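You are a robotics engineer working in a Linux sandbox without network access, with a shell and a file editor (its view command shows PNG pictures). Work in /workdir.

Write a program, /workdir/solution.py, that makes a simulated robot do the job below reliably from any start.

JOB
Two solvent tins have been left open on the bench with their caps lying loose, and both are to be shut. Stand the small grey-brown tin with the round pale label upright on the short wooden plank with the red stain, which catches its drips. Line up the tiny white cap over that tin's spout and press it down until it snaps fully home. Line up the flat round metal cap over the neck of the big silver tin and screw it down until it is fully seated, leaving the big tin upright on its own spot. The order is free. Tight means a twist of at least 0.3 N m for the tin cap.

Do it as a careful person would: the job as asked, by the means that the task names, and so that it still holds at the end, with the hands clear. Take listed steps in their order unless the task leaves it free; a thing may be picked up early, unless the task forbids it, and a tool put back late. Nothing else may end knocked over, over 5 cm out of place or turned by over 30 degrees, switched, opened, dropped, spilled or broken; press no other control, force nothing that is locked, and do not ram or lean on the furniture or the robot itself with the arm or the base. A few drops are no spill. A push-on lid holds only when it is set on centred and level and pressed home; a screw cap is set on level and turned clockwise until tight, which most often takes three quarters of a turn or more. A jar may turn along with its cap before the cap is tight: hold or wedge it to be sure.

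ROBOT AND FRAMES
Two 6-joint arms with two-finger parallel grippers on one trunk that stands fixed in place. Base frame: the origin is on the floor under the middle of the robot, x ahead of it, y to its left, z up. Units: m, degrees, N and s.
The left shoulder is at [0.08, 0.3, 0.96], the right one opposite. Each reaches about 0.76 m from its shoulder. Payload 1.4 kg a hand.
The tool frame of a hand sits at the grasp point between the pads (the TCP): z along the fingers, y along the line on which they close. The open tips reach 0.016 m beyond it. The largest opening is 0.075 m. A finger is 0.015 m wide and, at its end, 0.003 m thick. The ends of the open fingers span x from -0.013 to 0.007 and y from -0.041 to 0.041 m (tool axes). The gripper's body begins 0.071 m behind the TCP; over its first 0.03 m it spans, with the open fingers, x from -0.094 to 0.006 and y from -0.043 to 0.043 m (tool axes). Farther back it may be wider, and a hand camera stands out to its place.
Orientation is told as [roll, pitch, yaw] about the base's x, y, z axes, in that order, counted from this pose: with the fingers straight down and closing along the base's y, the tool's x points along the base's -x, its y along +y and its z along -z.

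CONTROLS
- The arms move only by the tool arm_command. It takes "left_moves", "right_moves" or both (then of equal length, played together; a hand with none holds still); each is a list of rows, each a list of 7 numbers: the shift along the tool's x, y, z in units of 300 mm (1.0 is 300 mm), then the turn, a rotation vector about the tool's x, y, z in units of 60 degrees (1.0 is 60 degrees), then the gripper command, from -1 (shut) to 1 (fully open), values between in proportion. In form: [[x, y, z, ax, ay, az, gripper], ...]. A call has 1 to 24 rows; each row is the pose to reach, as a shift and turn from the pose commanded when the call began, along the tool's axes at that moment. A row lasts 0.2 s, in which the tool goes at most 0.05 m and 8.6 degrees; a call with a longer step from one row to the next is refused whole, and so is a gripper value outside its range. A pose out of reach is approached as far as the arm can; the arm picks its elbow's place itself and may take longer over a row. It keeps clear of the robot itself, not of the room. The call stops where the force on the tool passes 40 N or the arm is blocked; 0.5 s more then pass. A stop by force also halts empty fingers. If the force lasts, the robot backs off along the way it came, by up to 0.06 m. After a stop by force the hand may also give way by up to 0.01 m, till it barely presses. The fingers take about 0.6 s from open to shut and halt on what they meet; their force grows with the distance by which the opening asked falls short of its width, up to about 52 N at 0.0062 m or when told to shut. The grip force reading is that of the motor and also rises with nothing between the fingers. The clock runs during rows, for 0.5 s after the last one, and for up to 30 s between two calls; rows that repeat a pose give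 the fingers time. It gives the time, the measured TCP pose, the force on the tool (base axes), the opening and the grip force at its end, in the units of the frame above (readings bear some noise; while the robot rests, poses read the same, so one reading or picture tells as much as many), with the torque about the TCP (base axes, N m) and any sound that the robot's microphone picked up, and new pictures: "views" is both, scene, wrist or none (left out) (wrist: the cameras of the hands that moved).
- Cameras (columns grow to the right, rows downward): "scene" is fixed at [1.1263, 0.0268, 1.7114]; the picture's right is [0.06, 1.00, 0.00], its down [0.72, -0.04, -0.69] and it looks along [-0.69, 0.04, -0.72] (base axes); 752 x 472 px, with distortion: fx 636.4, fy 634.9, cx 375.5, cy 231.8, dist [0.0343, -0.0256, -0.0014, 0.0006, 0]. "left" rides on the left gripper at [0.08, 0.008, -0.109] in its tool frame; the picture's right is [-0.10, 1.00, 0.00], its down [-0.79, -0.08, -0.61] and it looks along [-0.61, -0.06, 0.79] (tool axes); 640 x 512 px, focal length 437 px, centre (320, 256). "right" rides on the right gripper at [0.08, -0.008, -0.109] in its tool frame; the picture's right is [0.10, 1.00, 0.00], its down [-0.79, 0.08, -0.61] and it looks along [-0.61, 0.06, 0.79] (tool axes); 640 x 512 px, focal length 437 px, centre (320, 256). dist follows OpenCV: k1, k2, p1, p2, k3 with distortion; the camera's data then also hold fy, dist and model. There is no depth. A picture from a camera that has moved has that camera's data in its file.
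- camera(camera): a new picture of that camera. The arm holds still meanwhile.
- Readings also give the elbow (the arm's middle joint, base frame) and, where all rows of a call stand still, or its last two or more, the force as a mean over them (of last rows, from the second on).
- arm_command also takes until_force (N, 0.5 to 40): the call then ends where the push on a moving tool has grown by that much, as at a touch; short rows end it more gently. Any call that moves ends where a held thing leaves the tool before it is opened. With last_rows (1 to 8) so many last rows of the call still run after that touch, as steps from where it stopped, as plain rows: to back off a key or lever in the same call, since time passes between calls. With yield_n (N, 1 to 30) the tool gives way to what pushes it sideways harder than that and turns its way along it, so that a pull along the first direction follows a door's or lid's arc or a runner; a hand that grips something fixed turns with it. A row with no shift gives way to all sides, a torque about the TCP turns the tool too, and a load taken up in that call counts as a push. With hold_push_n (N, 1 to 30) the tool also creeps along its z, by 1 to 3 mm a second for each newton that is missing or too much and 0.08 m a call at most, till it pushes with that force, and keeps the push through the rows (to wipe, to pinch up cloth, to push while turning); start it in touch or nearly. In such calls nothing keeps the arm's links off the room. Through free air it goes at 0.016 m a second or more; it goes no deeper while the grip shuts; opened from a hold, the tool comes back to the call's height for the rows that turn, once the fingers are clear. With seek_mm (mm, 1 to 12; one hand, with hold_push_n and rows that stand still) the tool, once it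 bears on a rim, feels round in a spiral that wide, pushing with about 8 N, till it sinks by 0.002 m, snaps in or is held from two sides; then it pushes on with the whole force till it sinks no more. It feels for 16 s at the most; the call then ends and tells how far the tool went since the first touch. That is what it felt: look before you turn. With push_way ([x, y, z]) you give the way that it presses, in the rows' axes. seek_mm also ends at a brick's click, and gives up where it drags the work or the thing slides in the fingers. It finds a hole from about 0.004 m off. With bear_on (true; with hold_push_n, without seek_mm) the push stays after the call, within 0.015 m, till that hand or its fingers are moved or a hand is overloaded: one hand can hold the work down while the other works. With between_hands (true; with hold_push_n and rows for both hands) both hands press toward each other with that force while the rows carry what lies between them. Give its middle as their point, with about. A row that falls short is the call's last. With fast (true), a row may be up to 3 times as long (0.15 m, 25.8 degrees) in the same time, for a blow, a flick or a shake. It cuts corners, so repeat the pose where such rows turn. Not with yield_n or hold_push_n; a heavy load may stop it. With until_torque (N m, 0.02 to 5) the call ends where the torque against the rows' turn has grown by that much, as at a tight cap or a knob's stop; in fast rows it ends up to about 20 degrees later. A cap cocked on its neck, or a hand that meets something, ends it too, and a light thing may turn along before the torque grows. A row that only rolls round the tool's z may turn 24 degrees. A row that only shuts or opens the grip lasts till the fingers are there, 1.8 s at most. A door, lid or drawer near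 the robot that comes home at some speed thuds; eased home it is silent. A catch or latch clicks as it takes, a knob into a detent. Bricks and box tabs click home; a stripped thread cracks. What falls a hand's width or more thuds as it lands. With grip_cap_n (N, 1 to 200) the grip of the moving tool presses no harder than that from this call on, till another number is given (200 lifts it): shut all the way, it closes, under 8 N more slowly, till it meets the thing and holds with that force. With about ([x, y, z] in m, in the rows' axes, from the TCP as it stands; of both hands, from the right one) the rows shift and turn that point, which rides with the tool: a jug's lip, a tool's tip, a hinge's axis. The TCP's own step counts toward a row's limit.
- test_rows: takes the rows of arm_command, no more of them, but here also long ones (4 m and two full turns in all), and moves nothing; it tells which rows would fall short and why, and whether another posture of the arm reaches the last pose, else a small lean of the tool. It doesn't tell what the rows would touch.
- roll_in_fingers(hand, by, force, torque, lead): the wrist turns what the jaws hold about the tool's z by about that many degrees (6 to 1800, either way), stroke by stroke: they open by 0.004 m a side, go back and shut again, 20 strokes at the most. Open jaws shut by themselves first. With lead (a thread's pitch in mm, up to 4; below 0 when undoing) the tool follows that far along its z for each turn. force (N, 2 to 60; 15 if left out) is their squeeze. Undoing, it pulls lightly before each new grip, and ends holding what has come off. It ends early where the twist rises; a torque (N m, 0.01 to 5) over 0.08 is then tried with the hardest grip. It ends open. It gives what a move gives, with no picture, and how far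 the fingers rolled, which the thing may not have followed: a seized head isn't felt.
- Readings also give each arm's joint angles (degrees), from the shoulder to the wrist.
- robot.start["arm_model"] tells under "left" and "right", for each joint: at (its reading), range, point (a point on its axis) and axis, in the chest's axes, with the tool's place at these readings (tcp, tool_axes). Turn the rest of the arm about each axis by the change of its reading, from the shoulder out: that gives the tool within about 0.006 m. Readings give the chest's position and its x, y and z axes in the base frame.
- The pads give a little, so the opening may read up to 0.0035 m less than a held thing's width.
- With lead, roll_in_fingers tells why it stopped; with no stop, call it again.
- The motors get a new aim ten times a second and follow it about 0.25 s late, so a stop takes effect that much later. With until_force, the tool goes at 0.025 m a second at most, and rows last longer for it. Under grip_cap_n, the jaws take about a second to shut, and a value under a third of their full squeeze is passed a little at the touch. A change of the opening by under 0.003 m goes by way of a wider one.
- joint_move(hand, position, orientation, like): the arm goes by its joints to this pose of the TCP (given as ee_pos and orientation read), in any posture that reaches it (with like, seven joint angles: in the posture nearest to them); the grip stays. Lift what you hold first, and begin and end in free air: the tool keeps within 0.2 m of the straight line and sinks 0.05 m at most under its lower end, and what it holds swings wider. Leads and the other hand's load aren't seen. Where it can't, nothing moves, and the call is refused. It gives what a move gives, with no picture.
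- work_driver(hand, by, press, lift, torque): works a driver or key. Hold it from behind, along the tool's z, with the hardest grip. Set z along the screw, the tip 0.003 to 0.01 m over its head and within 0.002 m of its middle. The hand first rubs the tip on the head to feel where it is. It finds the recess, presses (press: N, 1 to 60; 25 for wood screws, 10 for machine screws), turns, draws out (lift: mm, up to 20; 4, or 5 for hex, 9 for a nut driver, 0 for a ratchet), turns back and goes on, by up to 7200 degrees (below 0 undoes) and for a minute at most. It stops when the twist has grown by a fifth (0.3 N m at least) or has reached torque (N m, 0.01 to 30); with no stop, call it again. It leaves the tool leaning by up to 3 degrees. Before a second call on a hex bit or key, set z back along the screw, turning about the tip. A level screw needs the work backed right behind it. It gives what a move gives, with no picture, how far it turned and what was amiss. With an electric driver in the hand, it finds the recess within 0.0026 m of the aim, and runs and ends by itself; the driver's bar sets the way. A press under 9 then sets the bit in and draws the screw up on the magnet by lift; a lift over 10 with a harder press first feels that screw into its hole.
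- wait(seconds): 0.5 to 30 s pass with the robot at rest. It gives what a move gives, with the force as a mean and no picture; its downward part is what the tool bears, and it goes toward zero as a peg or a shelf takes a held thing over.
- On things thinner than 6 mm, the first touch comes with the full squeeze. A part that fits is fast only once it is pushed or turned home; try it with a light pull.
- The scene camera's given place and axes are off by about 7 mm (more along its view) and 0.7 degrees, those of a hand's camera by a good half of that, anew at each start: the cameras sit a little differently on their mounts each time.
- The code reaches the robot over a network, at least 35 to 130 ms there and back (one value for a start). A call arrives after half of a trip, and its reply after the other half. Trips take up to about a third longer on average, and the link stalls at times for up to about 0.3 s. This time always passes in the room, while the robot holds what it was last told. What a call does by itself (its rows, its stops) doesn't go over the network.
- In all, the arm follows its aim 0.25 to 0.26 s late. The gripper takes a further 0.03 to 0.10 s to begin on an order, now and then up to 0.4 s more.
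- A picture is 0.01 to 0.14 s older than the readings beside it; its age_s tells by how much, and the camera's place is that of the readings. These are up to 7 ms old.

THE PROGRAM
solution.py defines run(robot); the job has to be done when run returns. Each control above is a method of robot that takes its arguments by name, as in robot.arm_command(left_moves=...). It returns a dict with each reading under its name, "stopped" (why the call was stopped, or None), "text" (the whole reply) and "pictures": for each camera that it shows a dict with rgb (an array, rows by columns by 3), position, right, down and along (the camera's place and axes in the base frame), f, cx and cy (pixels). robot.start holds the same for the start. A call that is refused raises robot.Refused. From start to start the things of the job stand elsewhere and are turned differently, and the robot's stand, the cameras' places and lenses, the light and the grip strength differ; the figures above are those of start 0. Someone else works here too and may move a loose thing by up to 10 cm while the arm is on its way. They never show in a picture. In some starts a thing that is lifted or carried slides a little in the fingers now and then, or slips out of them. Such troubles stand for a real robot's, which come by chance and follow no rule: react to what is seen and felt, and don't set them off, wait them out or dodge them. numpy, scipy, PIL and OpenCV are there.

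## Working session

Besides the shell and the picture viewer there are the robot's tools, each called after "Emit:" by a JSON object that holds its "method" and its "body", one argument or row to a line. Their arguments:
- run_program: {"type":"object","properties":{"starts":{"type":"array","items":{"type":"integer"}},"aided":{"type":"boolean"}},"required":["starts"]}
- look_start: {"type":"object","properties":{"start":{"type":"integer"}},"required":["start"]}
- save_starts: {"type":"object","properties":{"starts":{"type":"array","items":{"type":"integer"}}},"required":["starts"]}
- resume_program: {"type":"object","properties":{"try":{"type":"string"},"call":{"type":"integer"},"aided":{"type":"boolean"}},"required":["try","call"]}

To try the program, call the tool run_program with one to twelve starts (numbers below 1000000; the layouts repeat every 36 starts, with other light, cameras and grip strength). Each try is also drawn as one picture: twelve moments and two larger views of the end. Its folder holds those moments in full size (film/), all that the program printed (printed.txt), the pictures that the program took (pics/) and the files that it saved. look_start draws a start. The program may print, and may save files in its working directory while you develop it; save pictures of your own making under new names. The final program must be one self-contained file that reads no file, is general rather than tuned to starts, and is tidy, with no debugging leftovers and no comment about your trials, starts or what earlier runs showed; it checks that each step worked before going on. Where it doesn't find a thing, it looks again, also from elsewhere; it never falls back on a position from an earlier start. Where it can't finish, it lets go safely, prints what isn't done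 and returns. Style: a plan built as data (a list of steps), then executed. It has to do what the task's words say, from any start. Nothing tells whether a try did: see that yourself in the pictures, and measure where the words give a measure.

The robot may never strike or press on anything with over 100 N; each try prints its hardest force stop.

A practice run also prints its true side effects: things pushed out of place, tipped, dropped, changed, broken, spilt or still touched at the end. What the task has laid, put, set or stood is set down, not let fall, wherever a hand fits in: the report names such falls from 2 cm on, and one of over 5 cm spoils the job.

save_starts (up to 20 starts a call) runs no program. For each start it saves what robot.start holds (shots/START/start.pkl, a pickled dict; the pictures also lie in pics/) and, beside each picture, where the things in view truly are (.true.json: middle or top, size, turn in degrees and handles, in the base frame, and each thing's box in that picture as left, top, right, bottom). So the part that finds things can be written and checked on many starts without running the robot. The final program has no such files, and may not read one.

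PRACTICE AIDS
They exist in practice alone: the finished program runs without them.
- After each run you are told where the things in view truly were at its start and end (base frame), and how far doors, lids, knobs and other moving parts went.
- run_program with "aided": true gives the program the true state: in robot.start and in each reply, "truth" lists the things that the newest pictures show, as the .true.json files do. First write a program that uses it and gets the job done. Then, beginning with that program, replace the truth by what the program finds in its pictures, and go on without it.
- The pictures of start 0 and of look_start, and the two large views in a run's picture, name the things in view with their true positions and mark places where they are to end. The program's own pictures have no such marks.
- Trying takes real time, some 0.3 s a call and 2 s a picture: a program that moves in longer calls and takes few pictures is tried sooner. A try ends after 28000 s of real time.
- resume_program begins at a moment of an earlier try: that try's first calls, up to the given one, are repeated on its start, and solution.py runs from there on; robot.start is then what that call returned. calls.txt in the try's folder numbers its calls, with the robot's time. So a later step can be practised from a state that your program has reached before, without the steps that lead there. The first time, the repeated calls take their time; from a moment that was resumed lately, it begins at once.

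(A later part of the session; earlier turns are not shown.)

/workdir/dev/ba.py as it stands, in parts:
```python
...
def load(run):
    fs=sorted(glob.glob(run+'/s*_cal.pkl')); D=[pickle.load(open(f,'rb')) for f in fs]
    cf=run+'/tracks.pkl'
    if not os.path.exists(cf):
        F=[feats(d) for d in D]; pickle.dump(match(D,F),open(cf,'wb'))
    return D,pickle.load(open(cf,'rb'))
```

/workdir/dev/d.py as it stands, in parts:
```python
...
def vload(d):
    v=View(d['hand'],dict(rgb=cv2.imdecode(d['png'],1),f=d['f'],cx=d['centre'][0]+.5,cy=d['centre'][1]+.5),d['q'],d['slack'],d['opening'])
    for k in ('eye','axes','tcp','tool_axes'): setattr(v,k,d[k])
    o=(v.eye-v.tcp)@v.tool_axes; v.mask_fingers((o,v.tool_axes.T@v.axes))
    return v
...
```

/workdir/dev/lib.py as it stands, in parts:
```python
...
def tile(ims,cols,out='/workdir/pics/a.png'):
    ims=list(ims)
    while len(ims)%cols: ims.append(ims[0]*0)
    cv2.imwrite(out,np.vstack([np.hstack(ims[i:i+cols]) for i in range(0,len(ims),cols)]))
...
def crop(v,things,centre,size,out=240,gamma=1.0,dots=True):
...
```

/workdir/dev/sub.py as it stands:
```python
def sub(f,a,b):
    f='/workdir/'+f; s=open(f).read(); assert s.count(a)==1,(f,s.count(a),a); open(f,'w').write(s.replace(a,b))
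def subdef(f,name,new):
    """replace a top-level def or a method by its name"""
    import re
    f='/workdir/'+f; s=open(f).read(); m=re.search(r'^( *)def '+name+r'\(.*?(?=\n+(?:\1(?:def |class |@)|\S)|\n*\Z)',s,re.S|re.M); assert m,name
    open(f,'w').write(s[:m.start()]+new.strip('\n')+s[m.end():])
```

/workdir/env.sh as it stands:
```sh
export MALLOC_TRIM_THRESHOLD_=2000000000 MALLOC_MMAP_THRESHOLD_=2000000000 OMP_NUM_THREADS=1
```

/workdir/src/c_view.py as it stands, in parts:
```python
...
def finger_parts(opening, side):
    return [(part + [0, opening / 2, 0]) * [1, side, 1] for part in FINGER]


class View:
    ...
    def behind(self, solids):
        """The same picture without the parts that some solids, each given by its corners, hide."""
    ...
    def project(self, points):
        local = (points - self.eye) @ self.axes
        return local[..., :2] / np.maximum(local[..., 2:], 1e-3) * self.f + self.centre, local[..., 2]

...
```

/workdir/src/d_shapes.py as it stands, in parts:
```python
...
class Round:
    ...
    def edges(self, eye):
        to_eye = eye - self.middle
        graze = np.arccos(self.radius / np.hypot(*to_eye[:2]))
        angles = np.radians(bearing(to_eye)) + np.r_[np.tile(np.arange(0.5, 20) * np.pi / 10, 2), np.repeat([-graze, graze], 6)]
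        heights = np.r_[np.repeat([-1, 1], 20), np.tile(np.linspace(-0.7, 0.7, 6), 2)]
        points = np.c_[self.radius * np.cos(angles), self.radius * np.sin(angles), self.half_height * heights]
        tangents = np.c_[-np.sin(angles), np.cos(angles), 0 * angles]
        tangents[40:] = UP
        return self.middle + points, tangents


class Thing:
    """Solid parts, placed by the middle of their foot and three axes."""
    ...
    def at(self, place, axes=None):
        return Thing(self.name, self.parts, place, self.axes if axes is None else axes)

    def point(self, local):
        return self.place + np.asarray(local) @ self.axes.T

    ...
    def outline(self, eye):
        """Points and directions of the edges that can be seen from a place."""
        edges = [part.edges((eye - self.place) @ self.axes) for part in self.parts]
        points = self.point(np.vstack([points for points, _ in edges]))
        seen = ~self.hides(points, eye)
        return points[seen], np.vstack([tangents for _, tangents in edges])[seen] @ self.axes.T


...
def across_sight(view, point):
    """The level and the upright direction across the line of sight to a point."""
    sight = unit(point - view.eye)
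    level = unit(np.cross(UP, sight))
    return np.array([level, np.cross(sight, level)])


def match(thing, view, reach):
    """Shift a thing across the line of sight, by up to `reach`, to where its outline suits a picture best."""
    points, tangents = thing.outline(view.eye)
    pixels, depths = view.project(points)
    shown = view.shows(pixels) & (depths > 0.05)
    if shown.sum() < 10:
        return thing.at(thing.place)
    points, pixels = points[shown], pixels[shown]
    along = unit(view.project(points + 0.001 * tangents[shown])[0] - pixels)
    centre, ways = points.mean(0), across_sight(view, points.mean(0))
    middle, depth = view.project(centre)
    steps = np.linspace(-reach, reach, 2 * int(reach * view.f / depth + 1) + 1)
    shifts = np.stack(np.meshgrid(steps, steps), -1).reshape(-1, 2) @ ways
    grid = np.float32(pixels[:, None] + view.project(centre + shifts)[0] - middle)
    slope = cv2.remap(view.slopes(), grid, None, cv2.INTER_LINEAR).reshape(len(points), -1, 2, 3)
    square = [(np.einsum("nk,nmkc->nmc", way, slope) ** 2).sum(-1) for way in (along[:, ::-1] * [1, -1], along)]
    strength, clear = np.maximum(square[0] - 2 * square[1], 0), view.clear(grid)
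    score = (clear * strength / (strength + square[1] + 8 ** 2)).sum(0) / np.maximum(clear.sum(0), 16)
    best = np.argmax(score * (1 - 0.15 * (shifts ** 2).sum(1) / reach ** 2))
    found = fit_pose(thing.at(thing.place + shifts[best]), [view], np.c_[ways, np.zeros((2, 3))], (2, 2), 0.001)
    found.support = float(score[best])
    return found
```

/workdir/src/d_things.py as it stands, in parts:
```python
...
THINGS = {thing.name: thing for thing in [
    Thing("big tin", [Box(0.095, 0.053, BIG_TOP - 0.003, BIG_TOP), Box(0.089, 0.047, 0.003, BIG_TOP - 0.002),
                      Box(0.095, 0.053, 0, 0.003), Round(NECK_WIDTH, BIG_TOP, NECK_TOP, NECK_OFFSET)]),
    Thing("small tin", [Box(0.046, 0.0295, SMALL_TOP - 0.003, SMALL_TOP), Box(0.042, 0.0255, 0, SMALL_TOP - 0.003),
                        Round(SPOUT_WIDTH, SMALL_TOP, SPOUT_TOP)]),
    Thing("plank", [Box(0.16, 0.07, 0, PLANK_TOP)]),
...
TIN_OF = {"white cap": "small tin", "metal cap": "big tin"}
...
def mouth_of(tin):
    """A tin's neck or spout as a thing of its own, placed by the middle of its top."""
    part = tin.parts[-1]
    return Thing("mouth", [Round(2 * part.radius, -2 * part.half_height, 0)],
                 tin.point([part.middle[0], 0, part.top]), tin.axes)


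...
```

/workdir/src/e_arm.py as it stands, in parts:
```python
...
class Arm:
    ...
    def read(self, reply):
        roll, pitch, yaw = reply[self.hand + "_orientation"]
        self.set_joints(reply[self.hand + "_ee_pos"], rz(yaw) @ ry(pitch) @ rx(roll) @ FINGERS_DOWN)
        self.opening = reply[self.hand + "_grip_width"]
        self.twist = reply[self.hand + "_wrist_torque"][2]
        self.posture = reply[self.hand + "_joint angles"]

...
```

View /workdir/pics/a.png

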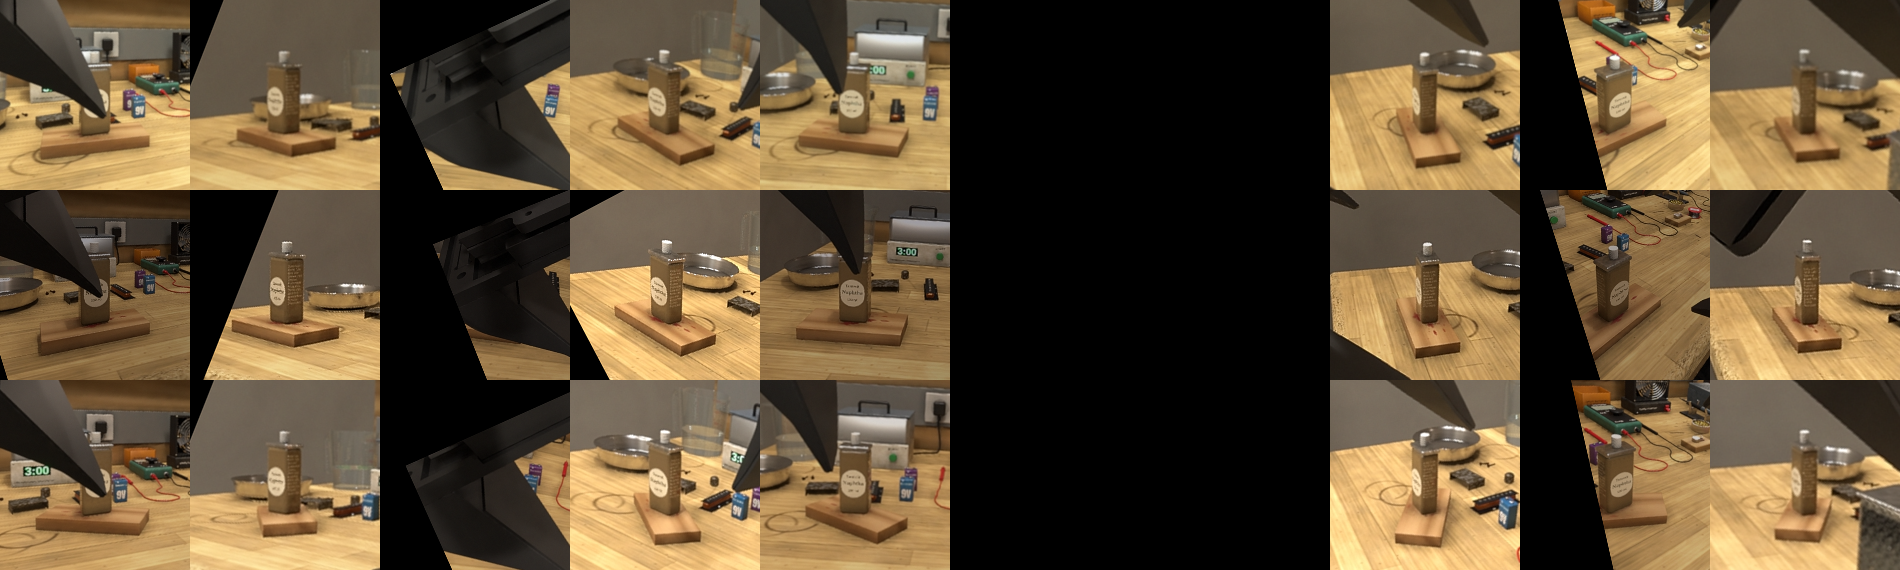

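```bash
cd /workdir && . env.sh && cat dev/crops.py; for s in 301 302 303 304 305 307 308 309 310 319 333; do echo $s $(grep -A1 "match . [0-9]* plank" runs/028_start$s/log.txt | cut -c1-90 | tr '\n' ' '); done
cat > dev/t33.py <<'EOF'
exec(open('/workdir/dev/lib.py').read())
ims=[]
for f in sys.argv[2:]:
    d=pickle.load(open('/workdir/runs/'+f,'rb')); v=vload(d)
    for h,(pose,op,held) in d['arms'].items():
        if held is not None:
            t=THINGS[held[0]].at(pose[0]+pose[1]@held[1],pose[1]@held[2]); ims.append(crop(v,[t],t.point([0,0,t.parts[0].top/2]),float(sys.argv[1]),380))
tile(ims,min(5,len(ims)))
EOF
python3 dev/t33.py .2 028_start305/v100_right.pkl 028_start310/v100_right.pkl $(cd runs; for s in 301 304 308; do n=$(grep "match . [0-9]* plank" 028_start$s/log.txt | awk '{print $4}'); ls 028_start$s/v$(printf %03d $n)_*; done)
```

```text
exec(open('/workdir/dev/lib.py').read())
# crops.py size px cols centre|tip files
ims=[]
for f in sys.argv[5:]:
    v=vload(pickle.load(open(f,'rb'))); c=v.tcp+v.tool_axes@TIP-[0,0,.005] if sys.argv[4]=='tip' else np.array(eval(sys.argv[4])); n=int(sys.argv[2])
    im=crop(v,[],c,float(sys.argv[1]),n,.8)
    if im is None: im=cv2.resize(v.rgb[::-1,::-1,::-1],(n,n))
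    cv2.putText(im,os.path.basename(f)[:-4],(2,12),0,.45,(0,255,0)); ims.append(im)
tile(ims,int(sys.argv[3]))
301 107[186] match r 107 plank [ 0.4 -0.1] s0.64 110[191] ~ l F 0.0 yaw -1 dp [2.9 0.2 3.5] dR [-0. -0.7 0.1] T -0.03 w 0.046 f [3.8,
302 107[184] match r 107 plank [-0.2 0.4] s0.76 110[188] ~ l F 0.0 yaw -6 dp [ 2.6 -0.2 4.4] dR [-0.1 -1. -0.1] T -0.03 w 0.0462 f [
303 100[193] match r 100 plank [ 1.5 -0. ] s0.61 105[199] ~ l F 0.0 yaw 7 dp [ 0.6 -1.1 5. ] dR [-0.1 -0.4 -0.3] T 0.05 w 0.0462 f [14
304 107[193] match r 107 plank [ 0.7 -0.8] s0.62 112[198] ~ l F 0.0 yaw 3 dp [6. 0.6 7.8] dR [ 0.1 -1.8 0. ] T -0.05 w 0.0465 f [2.6,
305 100[192] match r 100 plank [-1.7 -0.7] s0.68 105[198] ~ l F 0.0 yaw -1 dp [ 2.5 0.8 13. ] dR [ 0.1 -1.4 -0.1] T 0.01 w 0.0465 f [8
307 93[177] match r 93 plank [-0.4 0.3] s0.68 98[182] ~ l F 0.0 yaw -3 dp [ 1.7 -0.1 3.6] dR [-0.3 -0.6 0. ] T 0.03 w 0.0461 f [-0
308 119[203] match r 119 plank [ 0.8 -0.7] s0.75 121[206] ~ l F 0.0 yaw -2 dp [1.9 1.2 3.4] dR [-0. -0.4 -0.1] T 0.01 w 0.0462 f [3.1,
309 92[177] match r 92 plank [ 0.6 -0.2] s0.69 97[182] ~ l F 0.0 yaw -9 dp [ 1.3 -0.4 3.8] dR [-0.4 -0.5 -0.2] T 0.06 w 0.0459 f [1.
310 100[183] match r 100 plank [ 0.5 -1.6] s0.60 105[188] ~ l F 0.0 yaw 1 dp [3.7 1.2 9.5] dR [ 0. -1.6 0.2] T -0.03 w 0.0463 f [1.5,
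319 118[197] match r 118 plank [ 1.1 -1.2] s0.64 123[202] ~ l F 0.0 yaw -9 dp [ 0.9 -0.1 3.8] dR [-0.1 -0.7 -0. ] T 0.02 w 0.0475 f [-
333 130[223] match r 130 plank [ 0.7 -0.9] s0.75 134[228] ~ l F 0.0 yaw 0 dp [ 0.5 -0.6 4.6] dR [-0.2 -0.3 -0. ] T 0.03 w 0.046 f [8.2
```

View /workdir/pics/a.png

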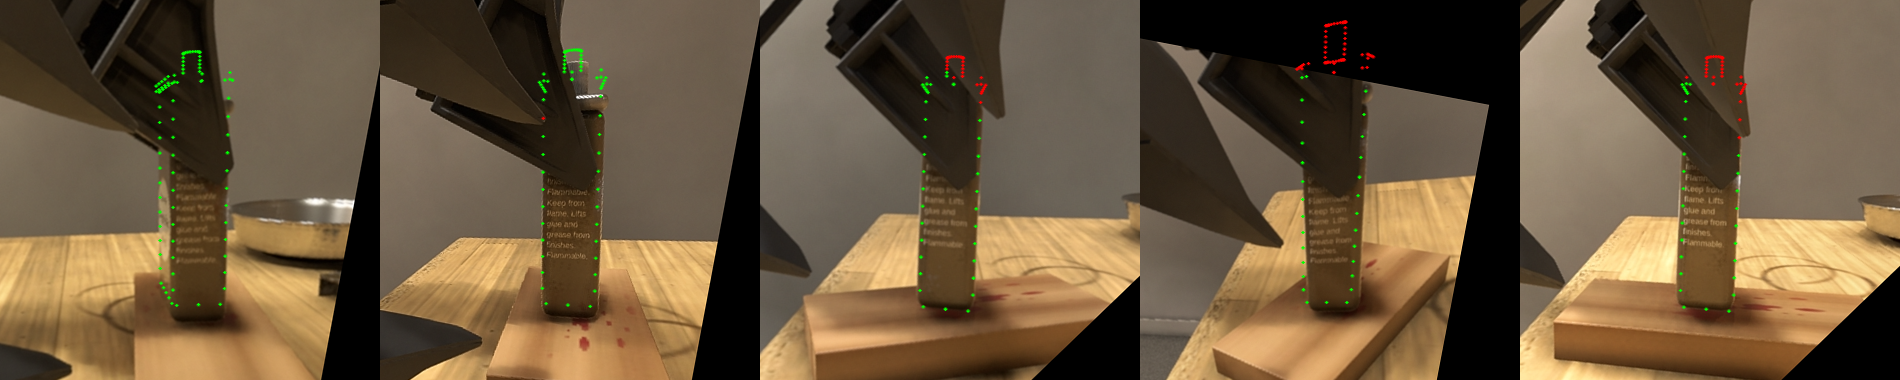

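```bash
cd /workdir && for s in 301 302 303 304 305 307 308 309 310 319 333; do echo "$s: $(grep -A5 ' watch' runs/028_start$s/log.txt | grep OFFSET | cut -d' ' -f1,4- | sed 's/roll.*//' | tr '\n' ' ')"; done; grep -E "OFFSET|match" runs/028_start305/log.txt | head -40 | cut -c1-150
```

```text
301: 
302: 
303: 
304: 
305: 
307: 
308: 
309: 
310: 
319: 
333: 
35[63]     match l 35 white cap [-0.5 -0.1] s0.80
37[64]     match l 37 white cap [-0.1 -0.3] s0.72
45[85]     match l 45 small tin [-0.5 -1.1] s0.39
45[85]     match l 45 mouth [-0.   0.2] s0.34
45[85]     match l 45 white cap [ 0.6 -0.7] s0.82
46[85]     match r 46 small tin [-0.3 -1.3] s0.41
46[85]     match r 46 mouth [0.  0.1] s0.42
46[85]     match r 46 white cap [ 0.3 -0.4] s0.45
46[85]   OFFSET [-0.4 -0.8 12.7] dp [ 0.1 -1.9 -0.6] roll 0.0 spout cap:[[0.619, 0.029, 1.045], -95.0, 1, [1.037, 1.053]]
49[88]     match l 49 small tin [-0.6 -0.4] s0.39
49[88]     match l 49 mouth [0. 0.] s0.44
49[88]     match l 49 white cap [ 0.9 -0.8] s0.72
50[88]     match r 50 small tin [-0.1 -1.1] s0.38
50[88]     match r 50 mouth [-0.   1.7] s0.41
50[88]     match r 50 white cap [-0.3 -1.3] s0.43
50[88]   OFFSET [ 1.5 -0.9 -0.3] dp [ 0.8 -2.7 -1.6] roll 0.7 spout cap:[[0.621, 0.029, 1.033], -95.0, 1, [1.025, 1.041]]
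53[92]     match l 53 small tin [-0.6 -0.2] s0.37
53[92]     match l 53 mouth [ 0. -0.] s0.35
53[92]     match l 53 white cap [ 0.9 -1.8] s0.63
54[92]     match r 54 small tin [-0.2 -0.6] s0.39
54[92]     match r 54 mouth [-0.  0.] s0.39
54[92]     match r 54 white cap [-0.  -3.6] s0.56
54[92]   OFFSET [-0.2 -0.1  0.3] dp [ 0.5 -2.5 -2.1] roll 1.2 spout cap:[[0.62, 0.03, 1.034], -99.0, 2, [1.026, 1.042]]
89[161]     match l 89 small tin [-1.5  0.9] s0.43
91[163]     match l 91 small tin [1.8 0.4] s0.39
100[192]     match r 100 plank [-1.7 -0.7] s0.68
```

```bash
cd /workdir && for s in 301 302 303 304 305 307 308 309 310 319 333; do echo "$s: $(grep -E 'match . [0-9]* (white|metal) cap|OFFSET' runs/028_start$s/log.txt | grep -B2 OFFSET | grep -v OFFSET | grep -v '^--' | sed -E 's/.*match (.) [0-9]+ (.)[a-z]+ cap \[ *([-0-9.]+) +([-0-9.]+) *\] s0(.*)/\1\2\3,\4/' | tr '\n' ' ')"; done; cat > dev/t34.py <<'EOF'
exec(open('/workdir/dev/lib.py').read())
ims=[]
for f in sys.argv[2:]:
    d=pickle.load(open('/workdir/runs/'+f,'rb')); v=vload(d)
    for h,(pose,op,held) in d['arms'].items():
        if held is not None:
            t=THINGS[held[0]].at(pose[0]+pose[1]@held[1],pose[1]@held[2]); ims.append(crop(v,[t],t.place,float(sys.argv[1]),310))
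tile(ims,min(6,len(ims)))
EOF
. env.sh; python3 dev/t34.py .05 028_start305/v045_left.pkl 028_start305/v046_right.pkl 028_start305/v049_left.pkl 028_start305/v050_right.pkl 028_start305/v053_left.pkl 028_start305/v054_right.pkl; sed -n 30,48p runs/028_start305/log.txt | cut -c1-150
```

```text
301: lw0.,-0.6 rw0.9,-0.5 lw-0.1,-0.5 rw1.,-0.7 lw0.4,-1. rw0.5,-0.9 lw0.7,-0.8 rw0.8,-0.8 lw0.7,-0.5 rw1.,-3. lm-0.5,0.1 rm-2.,0.2 lm-0.1,-0.7 rm-0.6,0.6 lm-0.3,-1.1 rm0.6,0.1 lm-0.2,-0.9 rm0.9,0.4 lm-0.3,-0.7 rm1.2,-0.2 lm-0.5,-0.6 rm0.8,0.4 lm-0.3,-0.9 rm0.2,0.2 lm-0.2,-1. rm-0.4,0.1 lm-0.3,-0.6 rm-1.7,0.3 lm-0.3,-0.7 rm-0.4,0.1 lm-0.2,-1.1 rm0.3,0.2 lm0.1,-1.2 rm0.6,0.3 
302: lw0.2,-2.8 rw1.6,-2.6 lw0.3,-3.3 rw1.2,-3.4 lw0.1,-3.5 rw1.9,-3.7 lw0.1,-4.1 rw1.4,-4.6 lw-0.2,-4.4 rw1.6,-5. 
303: lw0.2,-1.5 rw1.1,-1.8 lw0.5,-1.9 rw1.3,-2.5 lw0.6,-1.9 rw1.8,-2. lm-0.6,-0. rm-0.5,-3.3 lm-0.4,-1.4 rm-0.4,-1.4 lm-1.2,-1.4 rm-0.6,-1.4 lm-1.,-1.4 rm1.6,-1.3 lm-0.7,-1.1 rm-1.7,-1.5 lm-0.5,-1. rm-0.5,-2.1 lm-0.8,-0.7 rm-0.4,-1.3 lm-0.8,-0.7 rm-0.1,-2.5 lm-0.8,-0.8 rm0.3,-1.5 lm-0.7,-0.7 rm0.1,-1.5 lm-0.3,-1.3 rm-0.8,-1.4 lm-0.1,0. rm-0.4,-0.8 lm-0.4,-1.1 rm-0.5,-1. lm0.1,-0.2 rm-0.3,-1.6 lm-0.4,-0.9 rm0.1,-2. 
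304: lw0.,-0.8 rw1.4,-0.8 lw0.2,-1.4 rw0.8,-2.9 lw0.3,-0.6 rw1.1,-0.8 lw-0.1,-1.1 rw0.9,-3.9 lw0.5,-0.8 rw-0.7,-3.5 lm-0.6,-0.4 rm-0.,0.6 lm-1.,-1.4 rm0.3,-0.7 lm-0.7,-1.5 rm0.,-0.1 lm-0.8,-1.7 rm-0.1,-1. lm-0.4,-1.3 rm0.4,-0.3 
305: lw0.6,-0.7 rw0.3,-0.4 lw0.9,-0.8 rw-0.3,-1.3 lw0.9,-1.8 rw-0.,-3.6 
307: lw1.1,0.8 rw-1.2,0.7 lw0.4,-0.5 rw-1.,0.2 lm0.2,0.8 rm0.,0.3 lm0.2,-0.3 rm-0.9,0.1 lm0.1,-0.7 rm-1.,-0.3 lm0.1,-0.5 rm-1.2,0. 
308: lw0.4,0.1 rw1.4,-0.2 lw0.5,0.1 rw1.3,-0.5 lw0.5,-0.2 rw0.5,-2.5 lw0.5,-0.3 rw0.7,-0.9 lw0.7,-0.3 rw1.3,-0.6 lw0.7,-0.2 rw1.5,-0.9 lw1.,-0.2 rw1.4,-1.2 lw0.9,0.1 rw0.8,-0.8 lm-1.,0.4 rm-0.9,-0.2 lm-0.8,0.3 rm-1.2,-0.6 
309: lw0.7,-0.5 rw-0.6,-0.1 lw0.5,-0.7 rw-0.5,-0.4 lm-0.9,0.6 rm-0.3,0.7 lm-1.,0.2 rm-2.2,0.4 lm-0.9,0.1 rm-0.8,0.9 lm-0.7,-0.4 rm1.5,4. lm-0.5,-0.3 rm-1.2,-0.2 lm-0.6,-0.4 rm-0.7,1. lm-0.4,0. rm0.8,0.7 lm-0.7,-0. rm-1.2,1.2 lm-0.3,0. rm-1.,0.3 lm-0.2,0.4 rm-2.4,0.7 lm-0.3,-0.2 rm-0.9,1.1 lm-0.5,-0.5 rm-0.5,0.1 
310: lw0.4,0. rw0.3,-0.5 lw0.,-1.1 rw0.4,-1.3 lw0.2,-0.9 rw0.1,-1. lw0.3,-0.6 rw0.4,-0.7 
319: lw0.4,-0.4 rw-0.9,-1. lw0.3,-0.3 rw-0.4,-1. lw0.3,-1.1 rw-0.2,-2.5 lw0.5,-0.4 rw-0.5,-3.6 lw0.4,0.5 rw-0.6,-5.1 lw0.3,-0.5 rw-0.1,-3.8 lw0.2,-0.6 rw-0.3,-4.4 lw-0.1,-0.8 rw-0.5,-4.5 lm0.1,0.6 rm-0.1,0.3 lm-0.5,-0. rm-0.5,-0.3 lm0.3,-0.5 rm2.2,-0.4 lm0.3,-0.4 rm-0.6,-0.3 lm0.,-0.2 rm-0.,-0.4 lm0.2,-0.1 rm-0.3,-0.4 
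333: lw0.2,-1.3 rw1.6,-1. lw0.8,-1.6 rw0.6,1.4 lw0.4,-1. rw1.,-3.8 lw0.2,-0.2 rw-3.7,3.6 lw0.9,-1.3 rw1.2,-1.3 lw2.1,-2.5 rw1.8,-2.5 lw0.6,-1.1 rw1.2,-2.6 lw0.7,-1.7 rw1.4,-1.7 lw0.4,-1. rw1.1,-0.4 lw0.8,-0.9 rw1.1,-1.1 
54[92]   OFFSET [-0.2 -0.1  0.3] dp [ 0.5 -2.5 -2.1] roll 1.2 spout cap:[[0.62, 0.03, 1.034], -99.0, 2, [1.026, 1.042]]
55[95]     ~ l F 0.0 yaw -27 dp [-1.1 -2.3 -1.1] dR [-0.   0.3 -0.4] T -0.03 w 0.0122 f [7.5, -3.1, 2.3]
56[96]     ~ l F 0.0 yaw -27 dp [-1.2 -2.4 -0.4] dR [-0.1  0.2 -0.5] T -0.03 w 0.0121 f [13.2, -5.4, 4.2]
57[98]     press 5 [-1.5 -2.4 -1.1]
58[100]     press 9 [-1.7 -2.2  0.5]
   >> 59 heard: snap
59[103]     press 13 [-2.5 -3.  -1.7]
60[106]     press 17 [-2.8 -2.8 -1.3]
61[106]     ~ l F 0.0 yaw -27 dp [-2.5 -1.7 -2.5] dR [ 0.1  0.5 -0.3] T -0.01 w 0.0121 f [-5.3, 1.2, -1.7]
61[106]   release left
63[110]     ~ l F 0.0 yaw -27 dp [-0.   0.1  0.2] dR [-0.2 -0.2 -0.2] T 0.12 w 0.0397 f [0.0, -1.6, 0.0]
86[151] FOUND bench 0.8958 edge 0.496 big tin [ 646. -175.  895.] -90 s0.45; small tin [626.  26. 896.] 90 s0.41; plank [704. 292. 895.] 84 s0.52; met
86[151] STEP stand the small tin on the plank
86[151] move_in left small tin [624.  26. 970.] yaw 0 pitch 55 margin 25
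89[161]     match l 89 small tin [-1.5  0.9] s0.43
91[163]     match l 91 small tin [1.8 0.4] s0.39
93[168]   grasp small tin 0.0459 dp [ 0.4  0.3 -0.2]
99[192]   watch right [640. 173. 981.] yaw -246 pitch 73
100[192]     match r 100 plank [-1.7 -0.7] s0.68
```

View /workdir/pics/a.png

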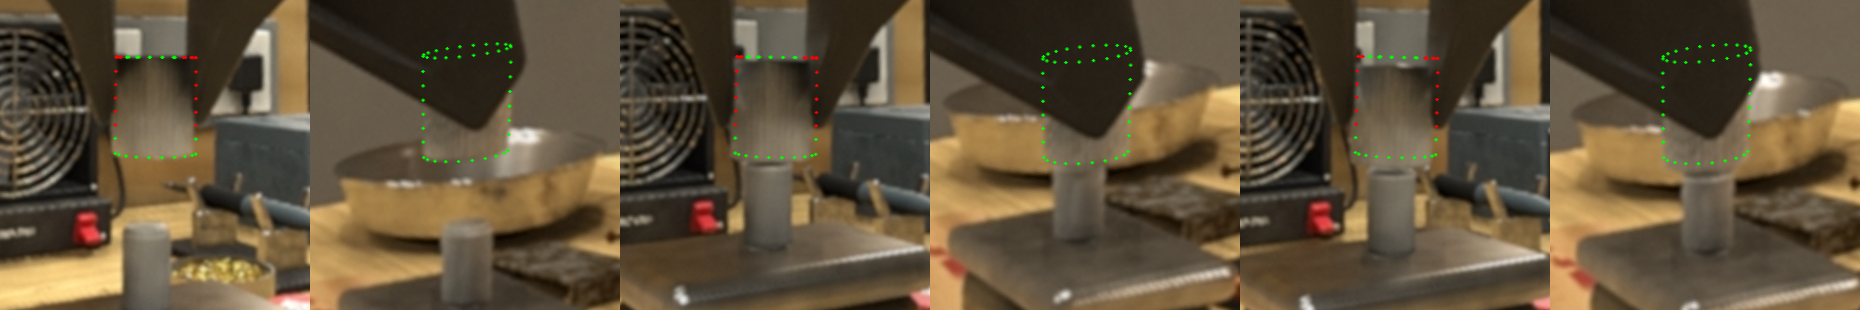

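```bash
cd /workdir && . env.sh; f() { grep -E "match $2 [0-9]+ $3 cap" runs/028_start$1/log.txt | awk '{print $4}' | while read n; do x=$(ls runs/028_start$1/v$(printf %03d $n)_*); python3 - <<EOF
import pickle
if pickle.load(open("$x","rb"))['caller']=='cap_offset': print("$x"[5:])
EOF
done; }; python3 dev/t34.py .06 $(f 302 l white | sed -n '1p;3p;5p') $(f 302 r white | sed -n '1p;3p;5p') $(f 301 r metal | head -6) $(f 301 l metal | head -6)
```

```text
Exception ignored on flushing sys.stdout:
BrokenPipeError: [Errno 32] Broken pipe
Exception ignored on flushing sys.stdout:
BrokenPipeError: [Errno 32] Broken pipe
Exception ignored on flushing sys.stdout:
BrokenPipeError: [Errno 32] Broken pipe
Exception ignored on flushing sys.stdout:
BrokenPipeError: [Errno 32] Broken pipe
Exception ignored on flushing sys.stdout:
BrokenPipeError: [Errno 32] Broken pipe
Exception ignored on flushing sys.stdout:
BrokenPipeError: [Errno 32] Broken pipe
Exception ignored on flushing sys.stdout:
BrokenPipeError: [Errno 32] Broken pipe
Exception ignored on flushing sys.stdout:
BrokenPipeError: [Errno 32] Broken pipe
Exception ignored on flushing sys.stdout:
BrokenPipeError: [Errno 32] Broken pipe
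Exception ignored on flushing sys.stdout:
BrokenPipeError: [Errno 32] Broken pipe
Exception ignored on flushing sys.stdout:
BrokenPipeError: [Errno 32] Broken pipe
Exception ignored on flushing sys.stdout:
BrokenPipeError: [Errno 32] Broken pipe
```

View /workdir/pics/a.png

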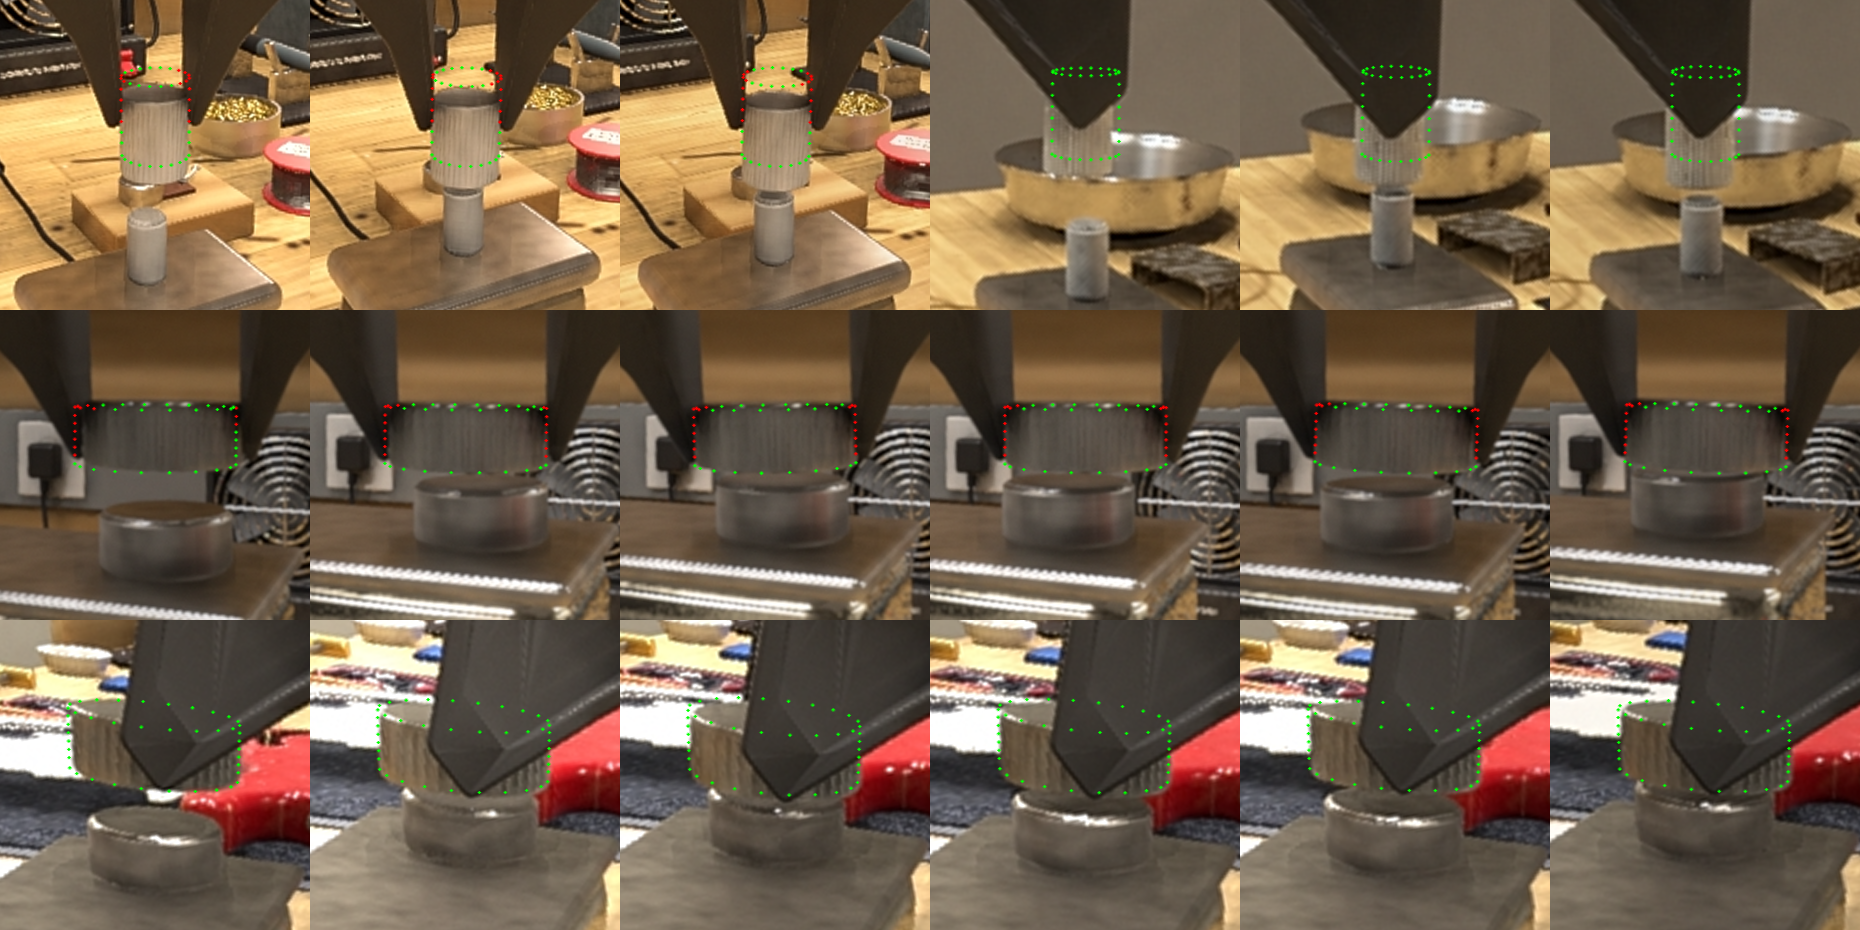

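```bash
cd /workdir && . env.sh && cat > /tmp/ed.py <<'EOF'
exec(open('/workdir/dev/sub.py').read())
sub('src/d_shapes.py','graze = np.arccos(self.radius / np.hypot(*to_eye[:2]))','graze = np.arccos(self.radius / max(np.hypot(*to_eye[:2]), self.radius))')
sub('src/d_shapes.py','''    """Shift a thing across the line of sight, by up to `reach`, to where its outline suits a picture best."""''','''    """Shift a thing across the line of sight to where its outline suits a picture best.
    `reach` is how far it may go: one length, or one sideways and one up and down."""''')
sub('src/d_shapes.py','''    steps = np.linspace(-reach, reach, 2 * int(reach * view.f / depth + 1) + 1)
    shifts = np.stack(np.meshgrid(steps, steps), -1).reshape(-1, 2) @ ways
''','''    steps = [np.linspace(-far, far, 2 * int(far * view.f / depth + 1) + 1) for far in np.broadcast_to(reach, 2)]
    shifts = np.stack(np.meshgrid(*steps), -1).reshape(-1, 2) @ ways
''')
sub('src/d_shapes.py','(1 - 0.15 * (shifts ** 2).sum(1) / reach ** 2)','(1 - 0.15 * ((shifts @ ways.T / reach) ** 2).sum(1))')
EOF
python3 /tmp/ed.py; cat > dev/t35.py <<'EOF'
exec(open('/workdir/dev/lib.py').read())
from collections import defaultdict
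D=defaultdict(list)
for f in sorted(glob.glob('/workdir/runs/02[78]_*/v*.pkl')):
    d=pickle.load(open(f,'rb'))
    if d['caller']!='cap_offset': continue
    for h,(pose,op,held) in d['arms'].items():
        if held is not None: D[f.split('/')[3],held[0],h].append(d)
pickle.dump(dict(D),open('/tmp/capviews.pkl','wb'))
EOF
python3 dev/t35.py; cat > dev/t36.py <<'EOF'
exec(open('/workdir/dev/lib.py').read())
D=pickle.load(open('/tmp/capviews.pkl','rb'))
for (run,name,h),L in sorted(D.items(),key=lambda x:x[0][1]):
    R={k:[] for k in 'ABC'}
    for d in L:
        if d['hand']!=h: continue
        v=vload(d); pose,op,held=d['arms'][h]; t=THINGS[name].at(v.tcp+v.tool_axes@held[1],v.tool_axes@held[2])
        w=across_sight(v,t.place)
        u=copy.copy(v); u.free=v.free*0+1
        for k,(vv,r) in dict(A=(v,.005),B=(u,.005),C=(u,(.0015,.007))).items():
            m=match(t,vv,np.array(r)); R[k].append([*(w@(m.place-t.place)*1000),m.support])
    print(run[4:],name[0],h[0],len(R['A']),' | '.join(f"{k} {np.mean(x,0)[0]:+.1f}±{np.std(x,0)[0]:.2f} {np.mean(x,0)[1]:+.1f}±{np.std(x,0)[1]:.1f} s{np.min(x,0)[2]:.2f}" for k,x in R.items()))
EOF
python3 dev/t36.py
```

```text
start0 m r 3 A -0.8±0.22 +0.1±0.1 s0.45 | B -0.3±0.04 +0.6±0.4 s0.45 | C -0.3±0.04 +0.6±0.4 s0.44
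start12 m r 3 A -0.1±0.05 +0.3±0.0 s0.46 | B -0.0±0.03 +0.4±0.0 s0.49 | C -0.0±0.03 +0.4±0.0 s0.49
start3 m r 4 A -0.9±0.32 +2.3±0.0 s0.55 | B -1.0±0.01 +2.3±0.0 s0.53 | C -1.0±0.02 +2.3±0.0 s0.52
start31 m r 3 A -0.1±0.07 -0.4±0.4 s0.42 | B -0.1±0.02 +0.1±0.0 s0.46 | C -0.1±0.02 +0.1±0.0 s0.46
start301 m r 12 A +0.1±1.06 +0.6±0.2 s0.48 | B +0.2±0.03 +0.8±0.1 s0.42 | C +0.2±0.03 +0.8±0.1 s0.42
start303 m r 15 A +0.5±0.94 -0.9±0.8 s0.47 | B +0.4±0.04 -1.1±0.8 s0.50 | C +0.4±0.04 -1.1±0.8 s0.52
start304 m r 5 A +0.1±0.04 -0.5±0.2 s0.39 | B +0.1±0.02 -0.5±0.2 s0.40 | C +0.1±0.02 -0.5±0.2 s0.40
start307 m r 4 A -1.2±0.03 +0.6±0.1 s0.45 | B -1.2±0.01 +0.6±0.1 s0.42 | C -1.2±0.01 +0.6±0.1 s0.40
start308 m r 2 A -0.1±0.10 -0.1±0.0 s0.58 | B +0.1±0.03 -0.2±0.0 s0.55 | C +0.1±0.03 -0.2±0.0 s0.55
start309 m r 12 A -0.6±0.70 +0.8±0.2 s0.41 | B -0.4±0.03 +0.7±0.2 s0.43 | C -0.4±0.03 +0.7±0.2 s0.43
start319 m r 6 A -0.7±0.35 +0.1±0.3 s0.51 | B -0.4±0.01 +0.3±0.4 s0.49 | C -0.4±0.02 +0.1±0.3 s0.49
start0 w l 4 A -0.9±0.02 -0.5±0.1 s0.60 | B -1.0±0.01 -0.5±0.1 s0.54 | C -1.0±0.01 -0.5±0.1 s0.53
start12 w r 3 A -0.2±0.00 -0.1±0.0 s0.58 | B -0.2±0.05 -0.1±0.0 s0.47 | C -0.2±0.05 -0.1±0.0 s0.47
start3 w r 2 A -1.1±0.08 +1.1±0.0 s0.55 | B -1.1±0.08 +1.0±0.0 s0.46 | C -1.1±0.07 +1.0±0.0 s0.47
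start31 w r 9 A -0.2±0.06 -0.1±0.0 s0.50 | B -0.0±0.10 -0.1±0.0 s0.41 | C -0.0±0.10 -0.1±0.0 s0.41
start301 w l 5 A +0.3±0.04 -1.1±0.1 s0.59 | B +0.3±0.01 -1.0±0.1 s0.52 | C +0.3±0.01 -1.0±0.1 s0.52
start302 w l 5 A +0.1±0.04 -3.4±0.4 s0.74 | B +0.0±0.05 -3.4±0.4 s0.62 | C +0.0±0.05 -3.4±0.4 s0.62
start303 w l 3 A +0.8±0.02 -1.4±0.0 s0.68 | B +0.7±0.07 -1.4±0.0 s0.53 | C +0.7±0.08 -1.4±0.0 s0.52
start304 w l 5 A +0.3±0.08 -0.8±0.0 s0.73 | B +0.3±0.06 -0.8±0.0 s0.56 | C +0.3±0.06 -0.8±0.0 s0.56
start305 w l 3 A +0.4±0.03 -0.6±0.5 s0.63 | B +0.2±0.03 -0.6±0.5 s0.56 | C +0.2±0.03 -0.7±0.5 s0.55
start307 w r 2 A -0.9±0.38 +0.8±0.2 s0.70 | B -0.6±0.17 +0.7±0.1 s0.50 | C -0.5±0.06 +0.6±0.1 s0.50
start308 w l 8 A +0.7±0.05 +0.1±0.1 s0.59 | B +0.5±0.04 +0.1±0.0 s0.50 | C +0.5±0.04 +0.1±0.1 s0.51
start309 w r 2 A -0.7±0.00 +0.3±0.0 s0.66 | B -0.5±0.06 +0.3±0.0 s0.56 | C -0.5±0.07 +0.3±0.0 s0.55
start310 w r 4 A +0.5±0.05 -0.7±0.0 s0.58 | B +0.6±0.06 -0.6±0.0 s0.50 | C +0.6±0.06 -0.6±0.0 s0.50
start319 w r 8 A -0.7±0.11 -2.9±1.6 s0.47 | B -0.6±0.15 -2.9±1.6 s0.45 | C -0.5±0.27 -3.6±1.9 s0.46
start333 w l 10 A +0.5±0.49 -0.3±0.3 s0.42 | B +0.4±0.03 -0.3±0.1 s0.42 | C +0.4±0.03 -0.3±0.1 s0.43
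```

```bash
cd /workdir && . env.sh && cat > dev/t37.py <<'EOF'
exec(open('/workdir/dev/lib.py').read())
D=pickle.load(open('/tmp/capviews.pkl','rb'))
def thing(t): return THINGS[t[0]].at(t[1],t[2])
def hid(v,d,loads):
    S=[]
    for h,(pose,op,held) in d['arms'].items():
        if h!=v.hand: S+=[pose[0]+p@pose[1].T for p in finger_parts(op,np.sign((v.eye-pose[0])@pose[1][:,1]))]
        if loads and held is not None: S.append(THINGS[held[0]].at(pose[0]+pose[1]@held[1],pose[1]@held[2]).outline(v.eye)[0])
    return v.behind([c for c in S if v.project(c)[1].min()>.02])
ims=[]
for (run,name,h),L in sorted(D.items(),key=lambda x:x[0][1]):
    R={k:[] for k in ('own mouth','help mouth','help cap','help capN')}
    for d,e in zip([d for d in L if d['hand']==h],[d for d in L if d['hand']!=h]):
        v,o=vload(d),vload(e); pose,op,held=d['arms'][h]; t=THINGS[name].at(pose[0]+pose[1]@held[1],pose[1]@held[2])
        u=copy.copy(v); u.free=v.free*0+1; m=match(t,u,np.array([.002,.007])); tin=thing(d['things'][TIN_OF[name]])
        d['arms'][h]=e['arms'][h]=(pose,op,(name,(m.place-pose[0])@pose[1],held[2]))
        for k,vv,dd in (('own',v,d),('help',o,e)):
            top=match(Thing(tin.name,[tin.parts[0],tin.parts[-1]],tin.place,tin.axes),hid(vv,dd,1),.006); mo=match(mouth_of(top),hid(vv,dd,1),.001)
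            R[k+' mouth'].append([*(across_sight(vv,mo.place)@(mo.place-mouth_of(tin).place)*1000),top.support])
        for k,r in (('help cap',.005),('help capN',np.array([.004,.001]))):
            s=match(m,hid(o,e,0),r); R[k].append([*(across_sight(o,m.place)@(s.place-m.place)*1000),s.support])
        if (run,name)==('028_start319','white cap'): ims+=[crop(v,[m],t.place,.05,230),crop(o,[s],t.place,.05,230)]
    print(run[9:],name[0],h[0],len(L)//2,' | '.join(f"{k} {np.mean(x,0)[0]:+.1f}±{np.std(x,0)[0]:.2f} {np.mean(x,0)[1]:+.1f}±{np.std(x,0)[1]:.1f} s{np.min(x,0)[2]:.2f}" for k,x in R.items()))
tile(ims[::2]+ims[1::2],8)
EOF
python3 dev/t37.py
```

```text
0 m r 3 own mouth +0.3±0.07 -0.4±0.1 s0.47 | help mouth -1.0±0.04 -1.3±0.2 s0.49 | help cap -0.9±0.09 -1.1±0.7 s0.60 | help capN -0.9±0.10 -1.0±0.6 s0.43
12 m r 3 own mouth -0.2±0.02 -0.4±0.6 s0.53 | help mouth -1.0±0.13 -0.7±0.3 s0.58 | help cap +0.0±0.36 -0.3±0.1 s0.70 | help capN +0.0±0.35 -0.3±0.1 s0.70
3 m r 4 own mouth +1.6±0.43 -0.9±0.4 s0.46 | help mouth -0.2±0.27 -0.7±0.4 s0.59 | help cap +0.5±0.20 +1.1±0.3 s0.69 | help capN +0.5±0.19 +1.1±0.3 s0.58
31 m r 3 own mouth +0.4±0.17 -0.9±0.1 s0.41 | help mouth -0.9±0.11 -1.5±0.4 s0.61 | help cap -1.1±0.03 -1.0±0.2 s0.75 | help capN -1.1±0.03 -1.0±0.2 s0.73
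301 m r 12 own mouth +0.3±0.32 -0.7±0.3 s0.39 | help mouth -0.3±0.11 -1.8±0.3 s0.46 | help cap +0.2±0.20 -1.0±0.2 s0.61 | help capN +0.2±0.19 -1.0±0.2 s0.57
303 m r 15 own mouth +0.2±0.20 +0.1±0.4 s0.47 | help mouth +0.4±0.30 -1.0±0.3 s0.61 | help cap -0.3±0.33 +1.1±0.9 s0.65 | help capN -0.3±0.33 +0.7±0.6 s0.45
304 m r 5 own mouth +0.0±0.11 -0.3±0.2 s0.40 | help mouth -0.2±0.32 -0.9±0.6 s0.55 | help cap -0.0±0.19 -0.9±0.3 s0.66 | help capN -0.0±0.19 -0.9±0.3 s0.59
307 m r 4 own mouth -0.4±0.14 +0.1±0.4 s0.58 | help mouth +0.1±0.46 -0.9±0.8 s0.55 | help cap +0.4±0.12 -0.5±0.6 s0.66 | help capN +0.5±0.16 -0.5±0.6 s0.61
308 m r 2 own mouth +1.0±0.02 -0.4±0.3 s0.51 | help mouth -0.4±0.01 -0.8±0.4 s0.53 | help cap -0.0±0.24 +0.3±0.1 s0.69 | help capN -0.0±0.23 +0.3±0.1 s0.69
309 m r 12 own mouth -0.1±0.30 -0.6±0.6 s0.47 | help mouth +0.1±0.26 -1.2±0.5 s0.57 | help cap +0.0±0.28 -0.5±0.4 s0.65 | help capN +0.0±0.28 -0.4±0.2 s0.55
319 m r 6 own mouth -0.3±0.42 -0.8±0.2 s0.49 | help mouth -0.0±0.44 -0.7±0.4 s0.55 | help cap +0.4±0.22 -0.2±0.5 s0.73 | help capN +0.4±0.22 -0.2±0.5 s0.73
0 w l 4 own mouth +0.3±0.07 -0.1±0.6 s0.36 | help mouth +0.5±0.76 -0.5±0.2 s0.37 | help cap +1.5±0.87 -0.3±0.1 s0.47 | help capN +1.5±0.87 -0.3±0.1 s0.48
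12 w r 3 own mouth -0.3±0.04 +0.5±0.2 s0.46 | help mouth +1.3±0.17 -0.0±0.3 s0.43 | help cap +1.7±0.04 -0.4±0.3 s0.73 | help capN +1.7±0.04 -0.4±0.3 s0.71
3 w r 2 own mouth -0.2±0.09 -0.1±0.3 s0.47 | help mouth -0.0±0.11 +0.0±0.2 s0.48 | help cap +0.7±0.16 +0.2±0.1 s0.63 | help capN +0.7±0.16 +0.2±0.1 s0.67
31 w r 9 own mouth -0.8±2.30 -2.5±0.8 s0.55 | help mouth +0.2±0.13 +0.3±0.3 s0.46 | help cap +0.7±0.28 +0.1±0.5 s0.45 | help capN +0.7±0.26 +0.1±0.6 s0.47
301 w l 5 own mouth +0.1±0.06 -0.1±0.5 s0.38 | help mouth -0.0±0.09 -0.5±0.6 s0.37 | help cap +0.4±0.25 -0.3±0.2 s0.44 | help capN +0.4±0.26 -0.2±0.2 s0.42
302 w l 5 own mouth +0.3±0.10 +0.7±0.6 s0.41 | help mouth -0.4±0.08 -0.0±0.3 s0.42 | help cap +0.1±0.34 -1.1±0.8 s0.47 | help capN +0.2±0.34 -0.7±0.3 s0.41
303 w l 3 own mouth +0.2±0.28 -0.0±0.3 s0.42 | help mouth +1.1±0.20 -1.2±0.3 s0.44 | help cap +1.1±0.10 -0.5±0.2 s0.57 | help capN +1.1±0.11 -0.5±0.2 s0.57
304 w l 5 own mouth +0.2±0.49 +0.0±0.3 s0.40 | help mouth -0.2±0.07 -0.9±0.5 s0.37 | help cap +0.0±0.77 -1.6±1.2 s0.40 | help capN +0.3±0.27 -0.3±0.1 s0.34
305 w l 3 own mouth -0.5±0.04 -0.2±0.8 s0.37 | help mouth -0.2±0.06 -0.9±0.4 s0.39 | help cap -0.1±0.19 -0.8±0.9 s0.44 | help capN -0.1±0.19 -0.2±0.4 s0.39
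307 w r 2 own mouth -0.5±0.03 +0.1±0.9 s0.49 | help mouth +0.9±0.03 +0.5±0.2 s0.46 | help cap +1.3±0.14 -0.3±0.2 s0.44 | help capN +1.5±0.08 -0.1±0.1 s0.42
308 w l 8 own mouth +0.4±0.16 +0.2±0.2 s0.48 | help mouth +0.4±0.23 -0.4±0.5 s0.41 | help cap +1.1±0.27 -1.0±0.6 s0.42 | help capN +1.1±0.27 -0.8±0.3 s0.40
309 w r 2 own mouth -0.4±0.02 +0.3±0.4 s0.53 | help mouth +1.3±0.03 -0.0±0.3 s0.50 | help cap +1.4±0.01 -0.6±0.0 s0.73 | help capN +1.4±0.02 -0.6±0.0 s0.67
310 w r 4 own mouth +0.2±0.09 +0.1±0.5 s0.42 | help mouth +0.4±0.08 +0.5±0.2 s0.47 | help cap +0.7±0.20 -0.1±0.6 s0.46 | help capN +0.8±0.14 +0.3±0.2 s0.42
319 w r 8 own mouth -0.6±0.98 +0.2±0.7 s0.42 | help mouth +0.3±0.07 +0.5±0.2 s0.50 | help cap +0.6±0.17 +1.3±1.4 s0.46 | help capN +0.6±0.20 +0.5±0.7 s0.44
333 w l 10 own mouth -0.6±0.16 +0.9±0.9 s0.30 | help mouth -0.2±0.07 -0.9±0.5 s0.39 | help cap +0.5±1.70 +0.1±1.9 s0.39 | help capN +1.1±0.23 -0.2±0.8 s0.19
```

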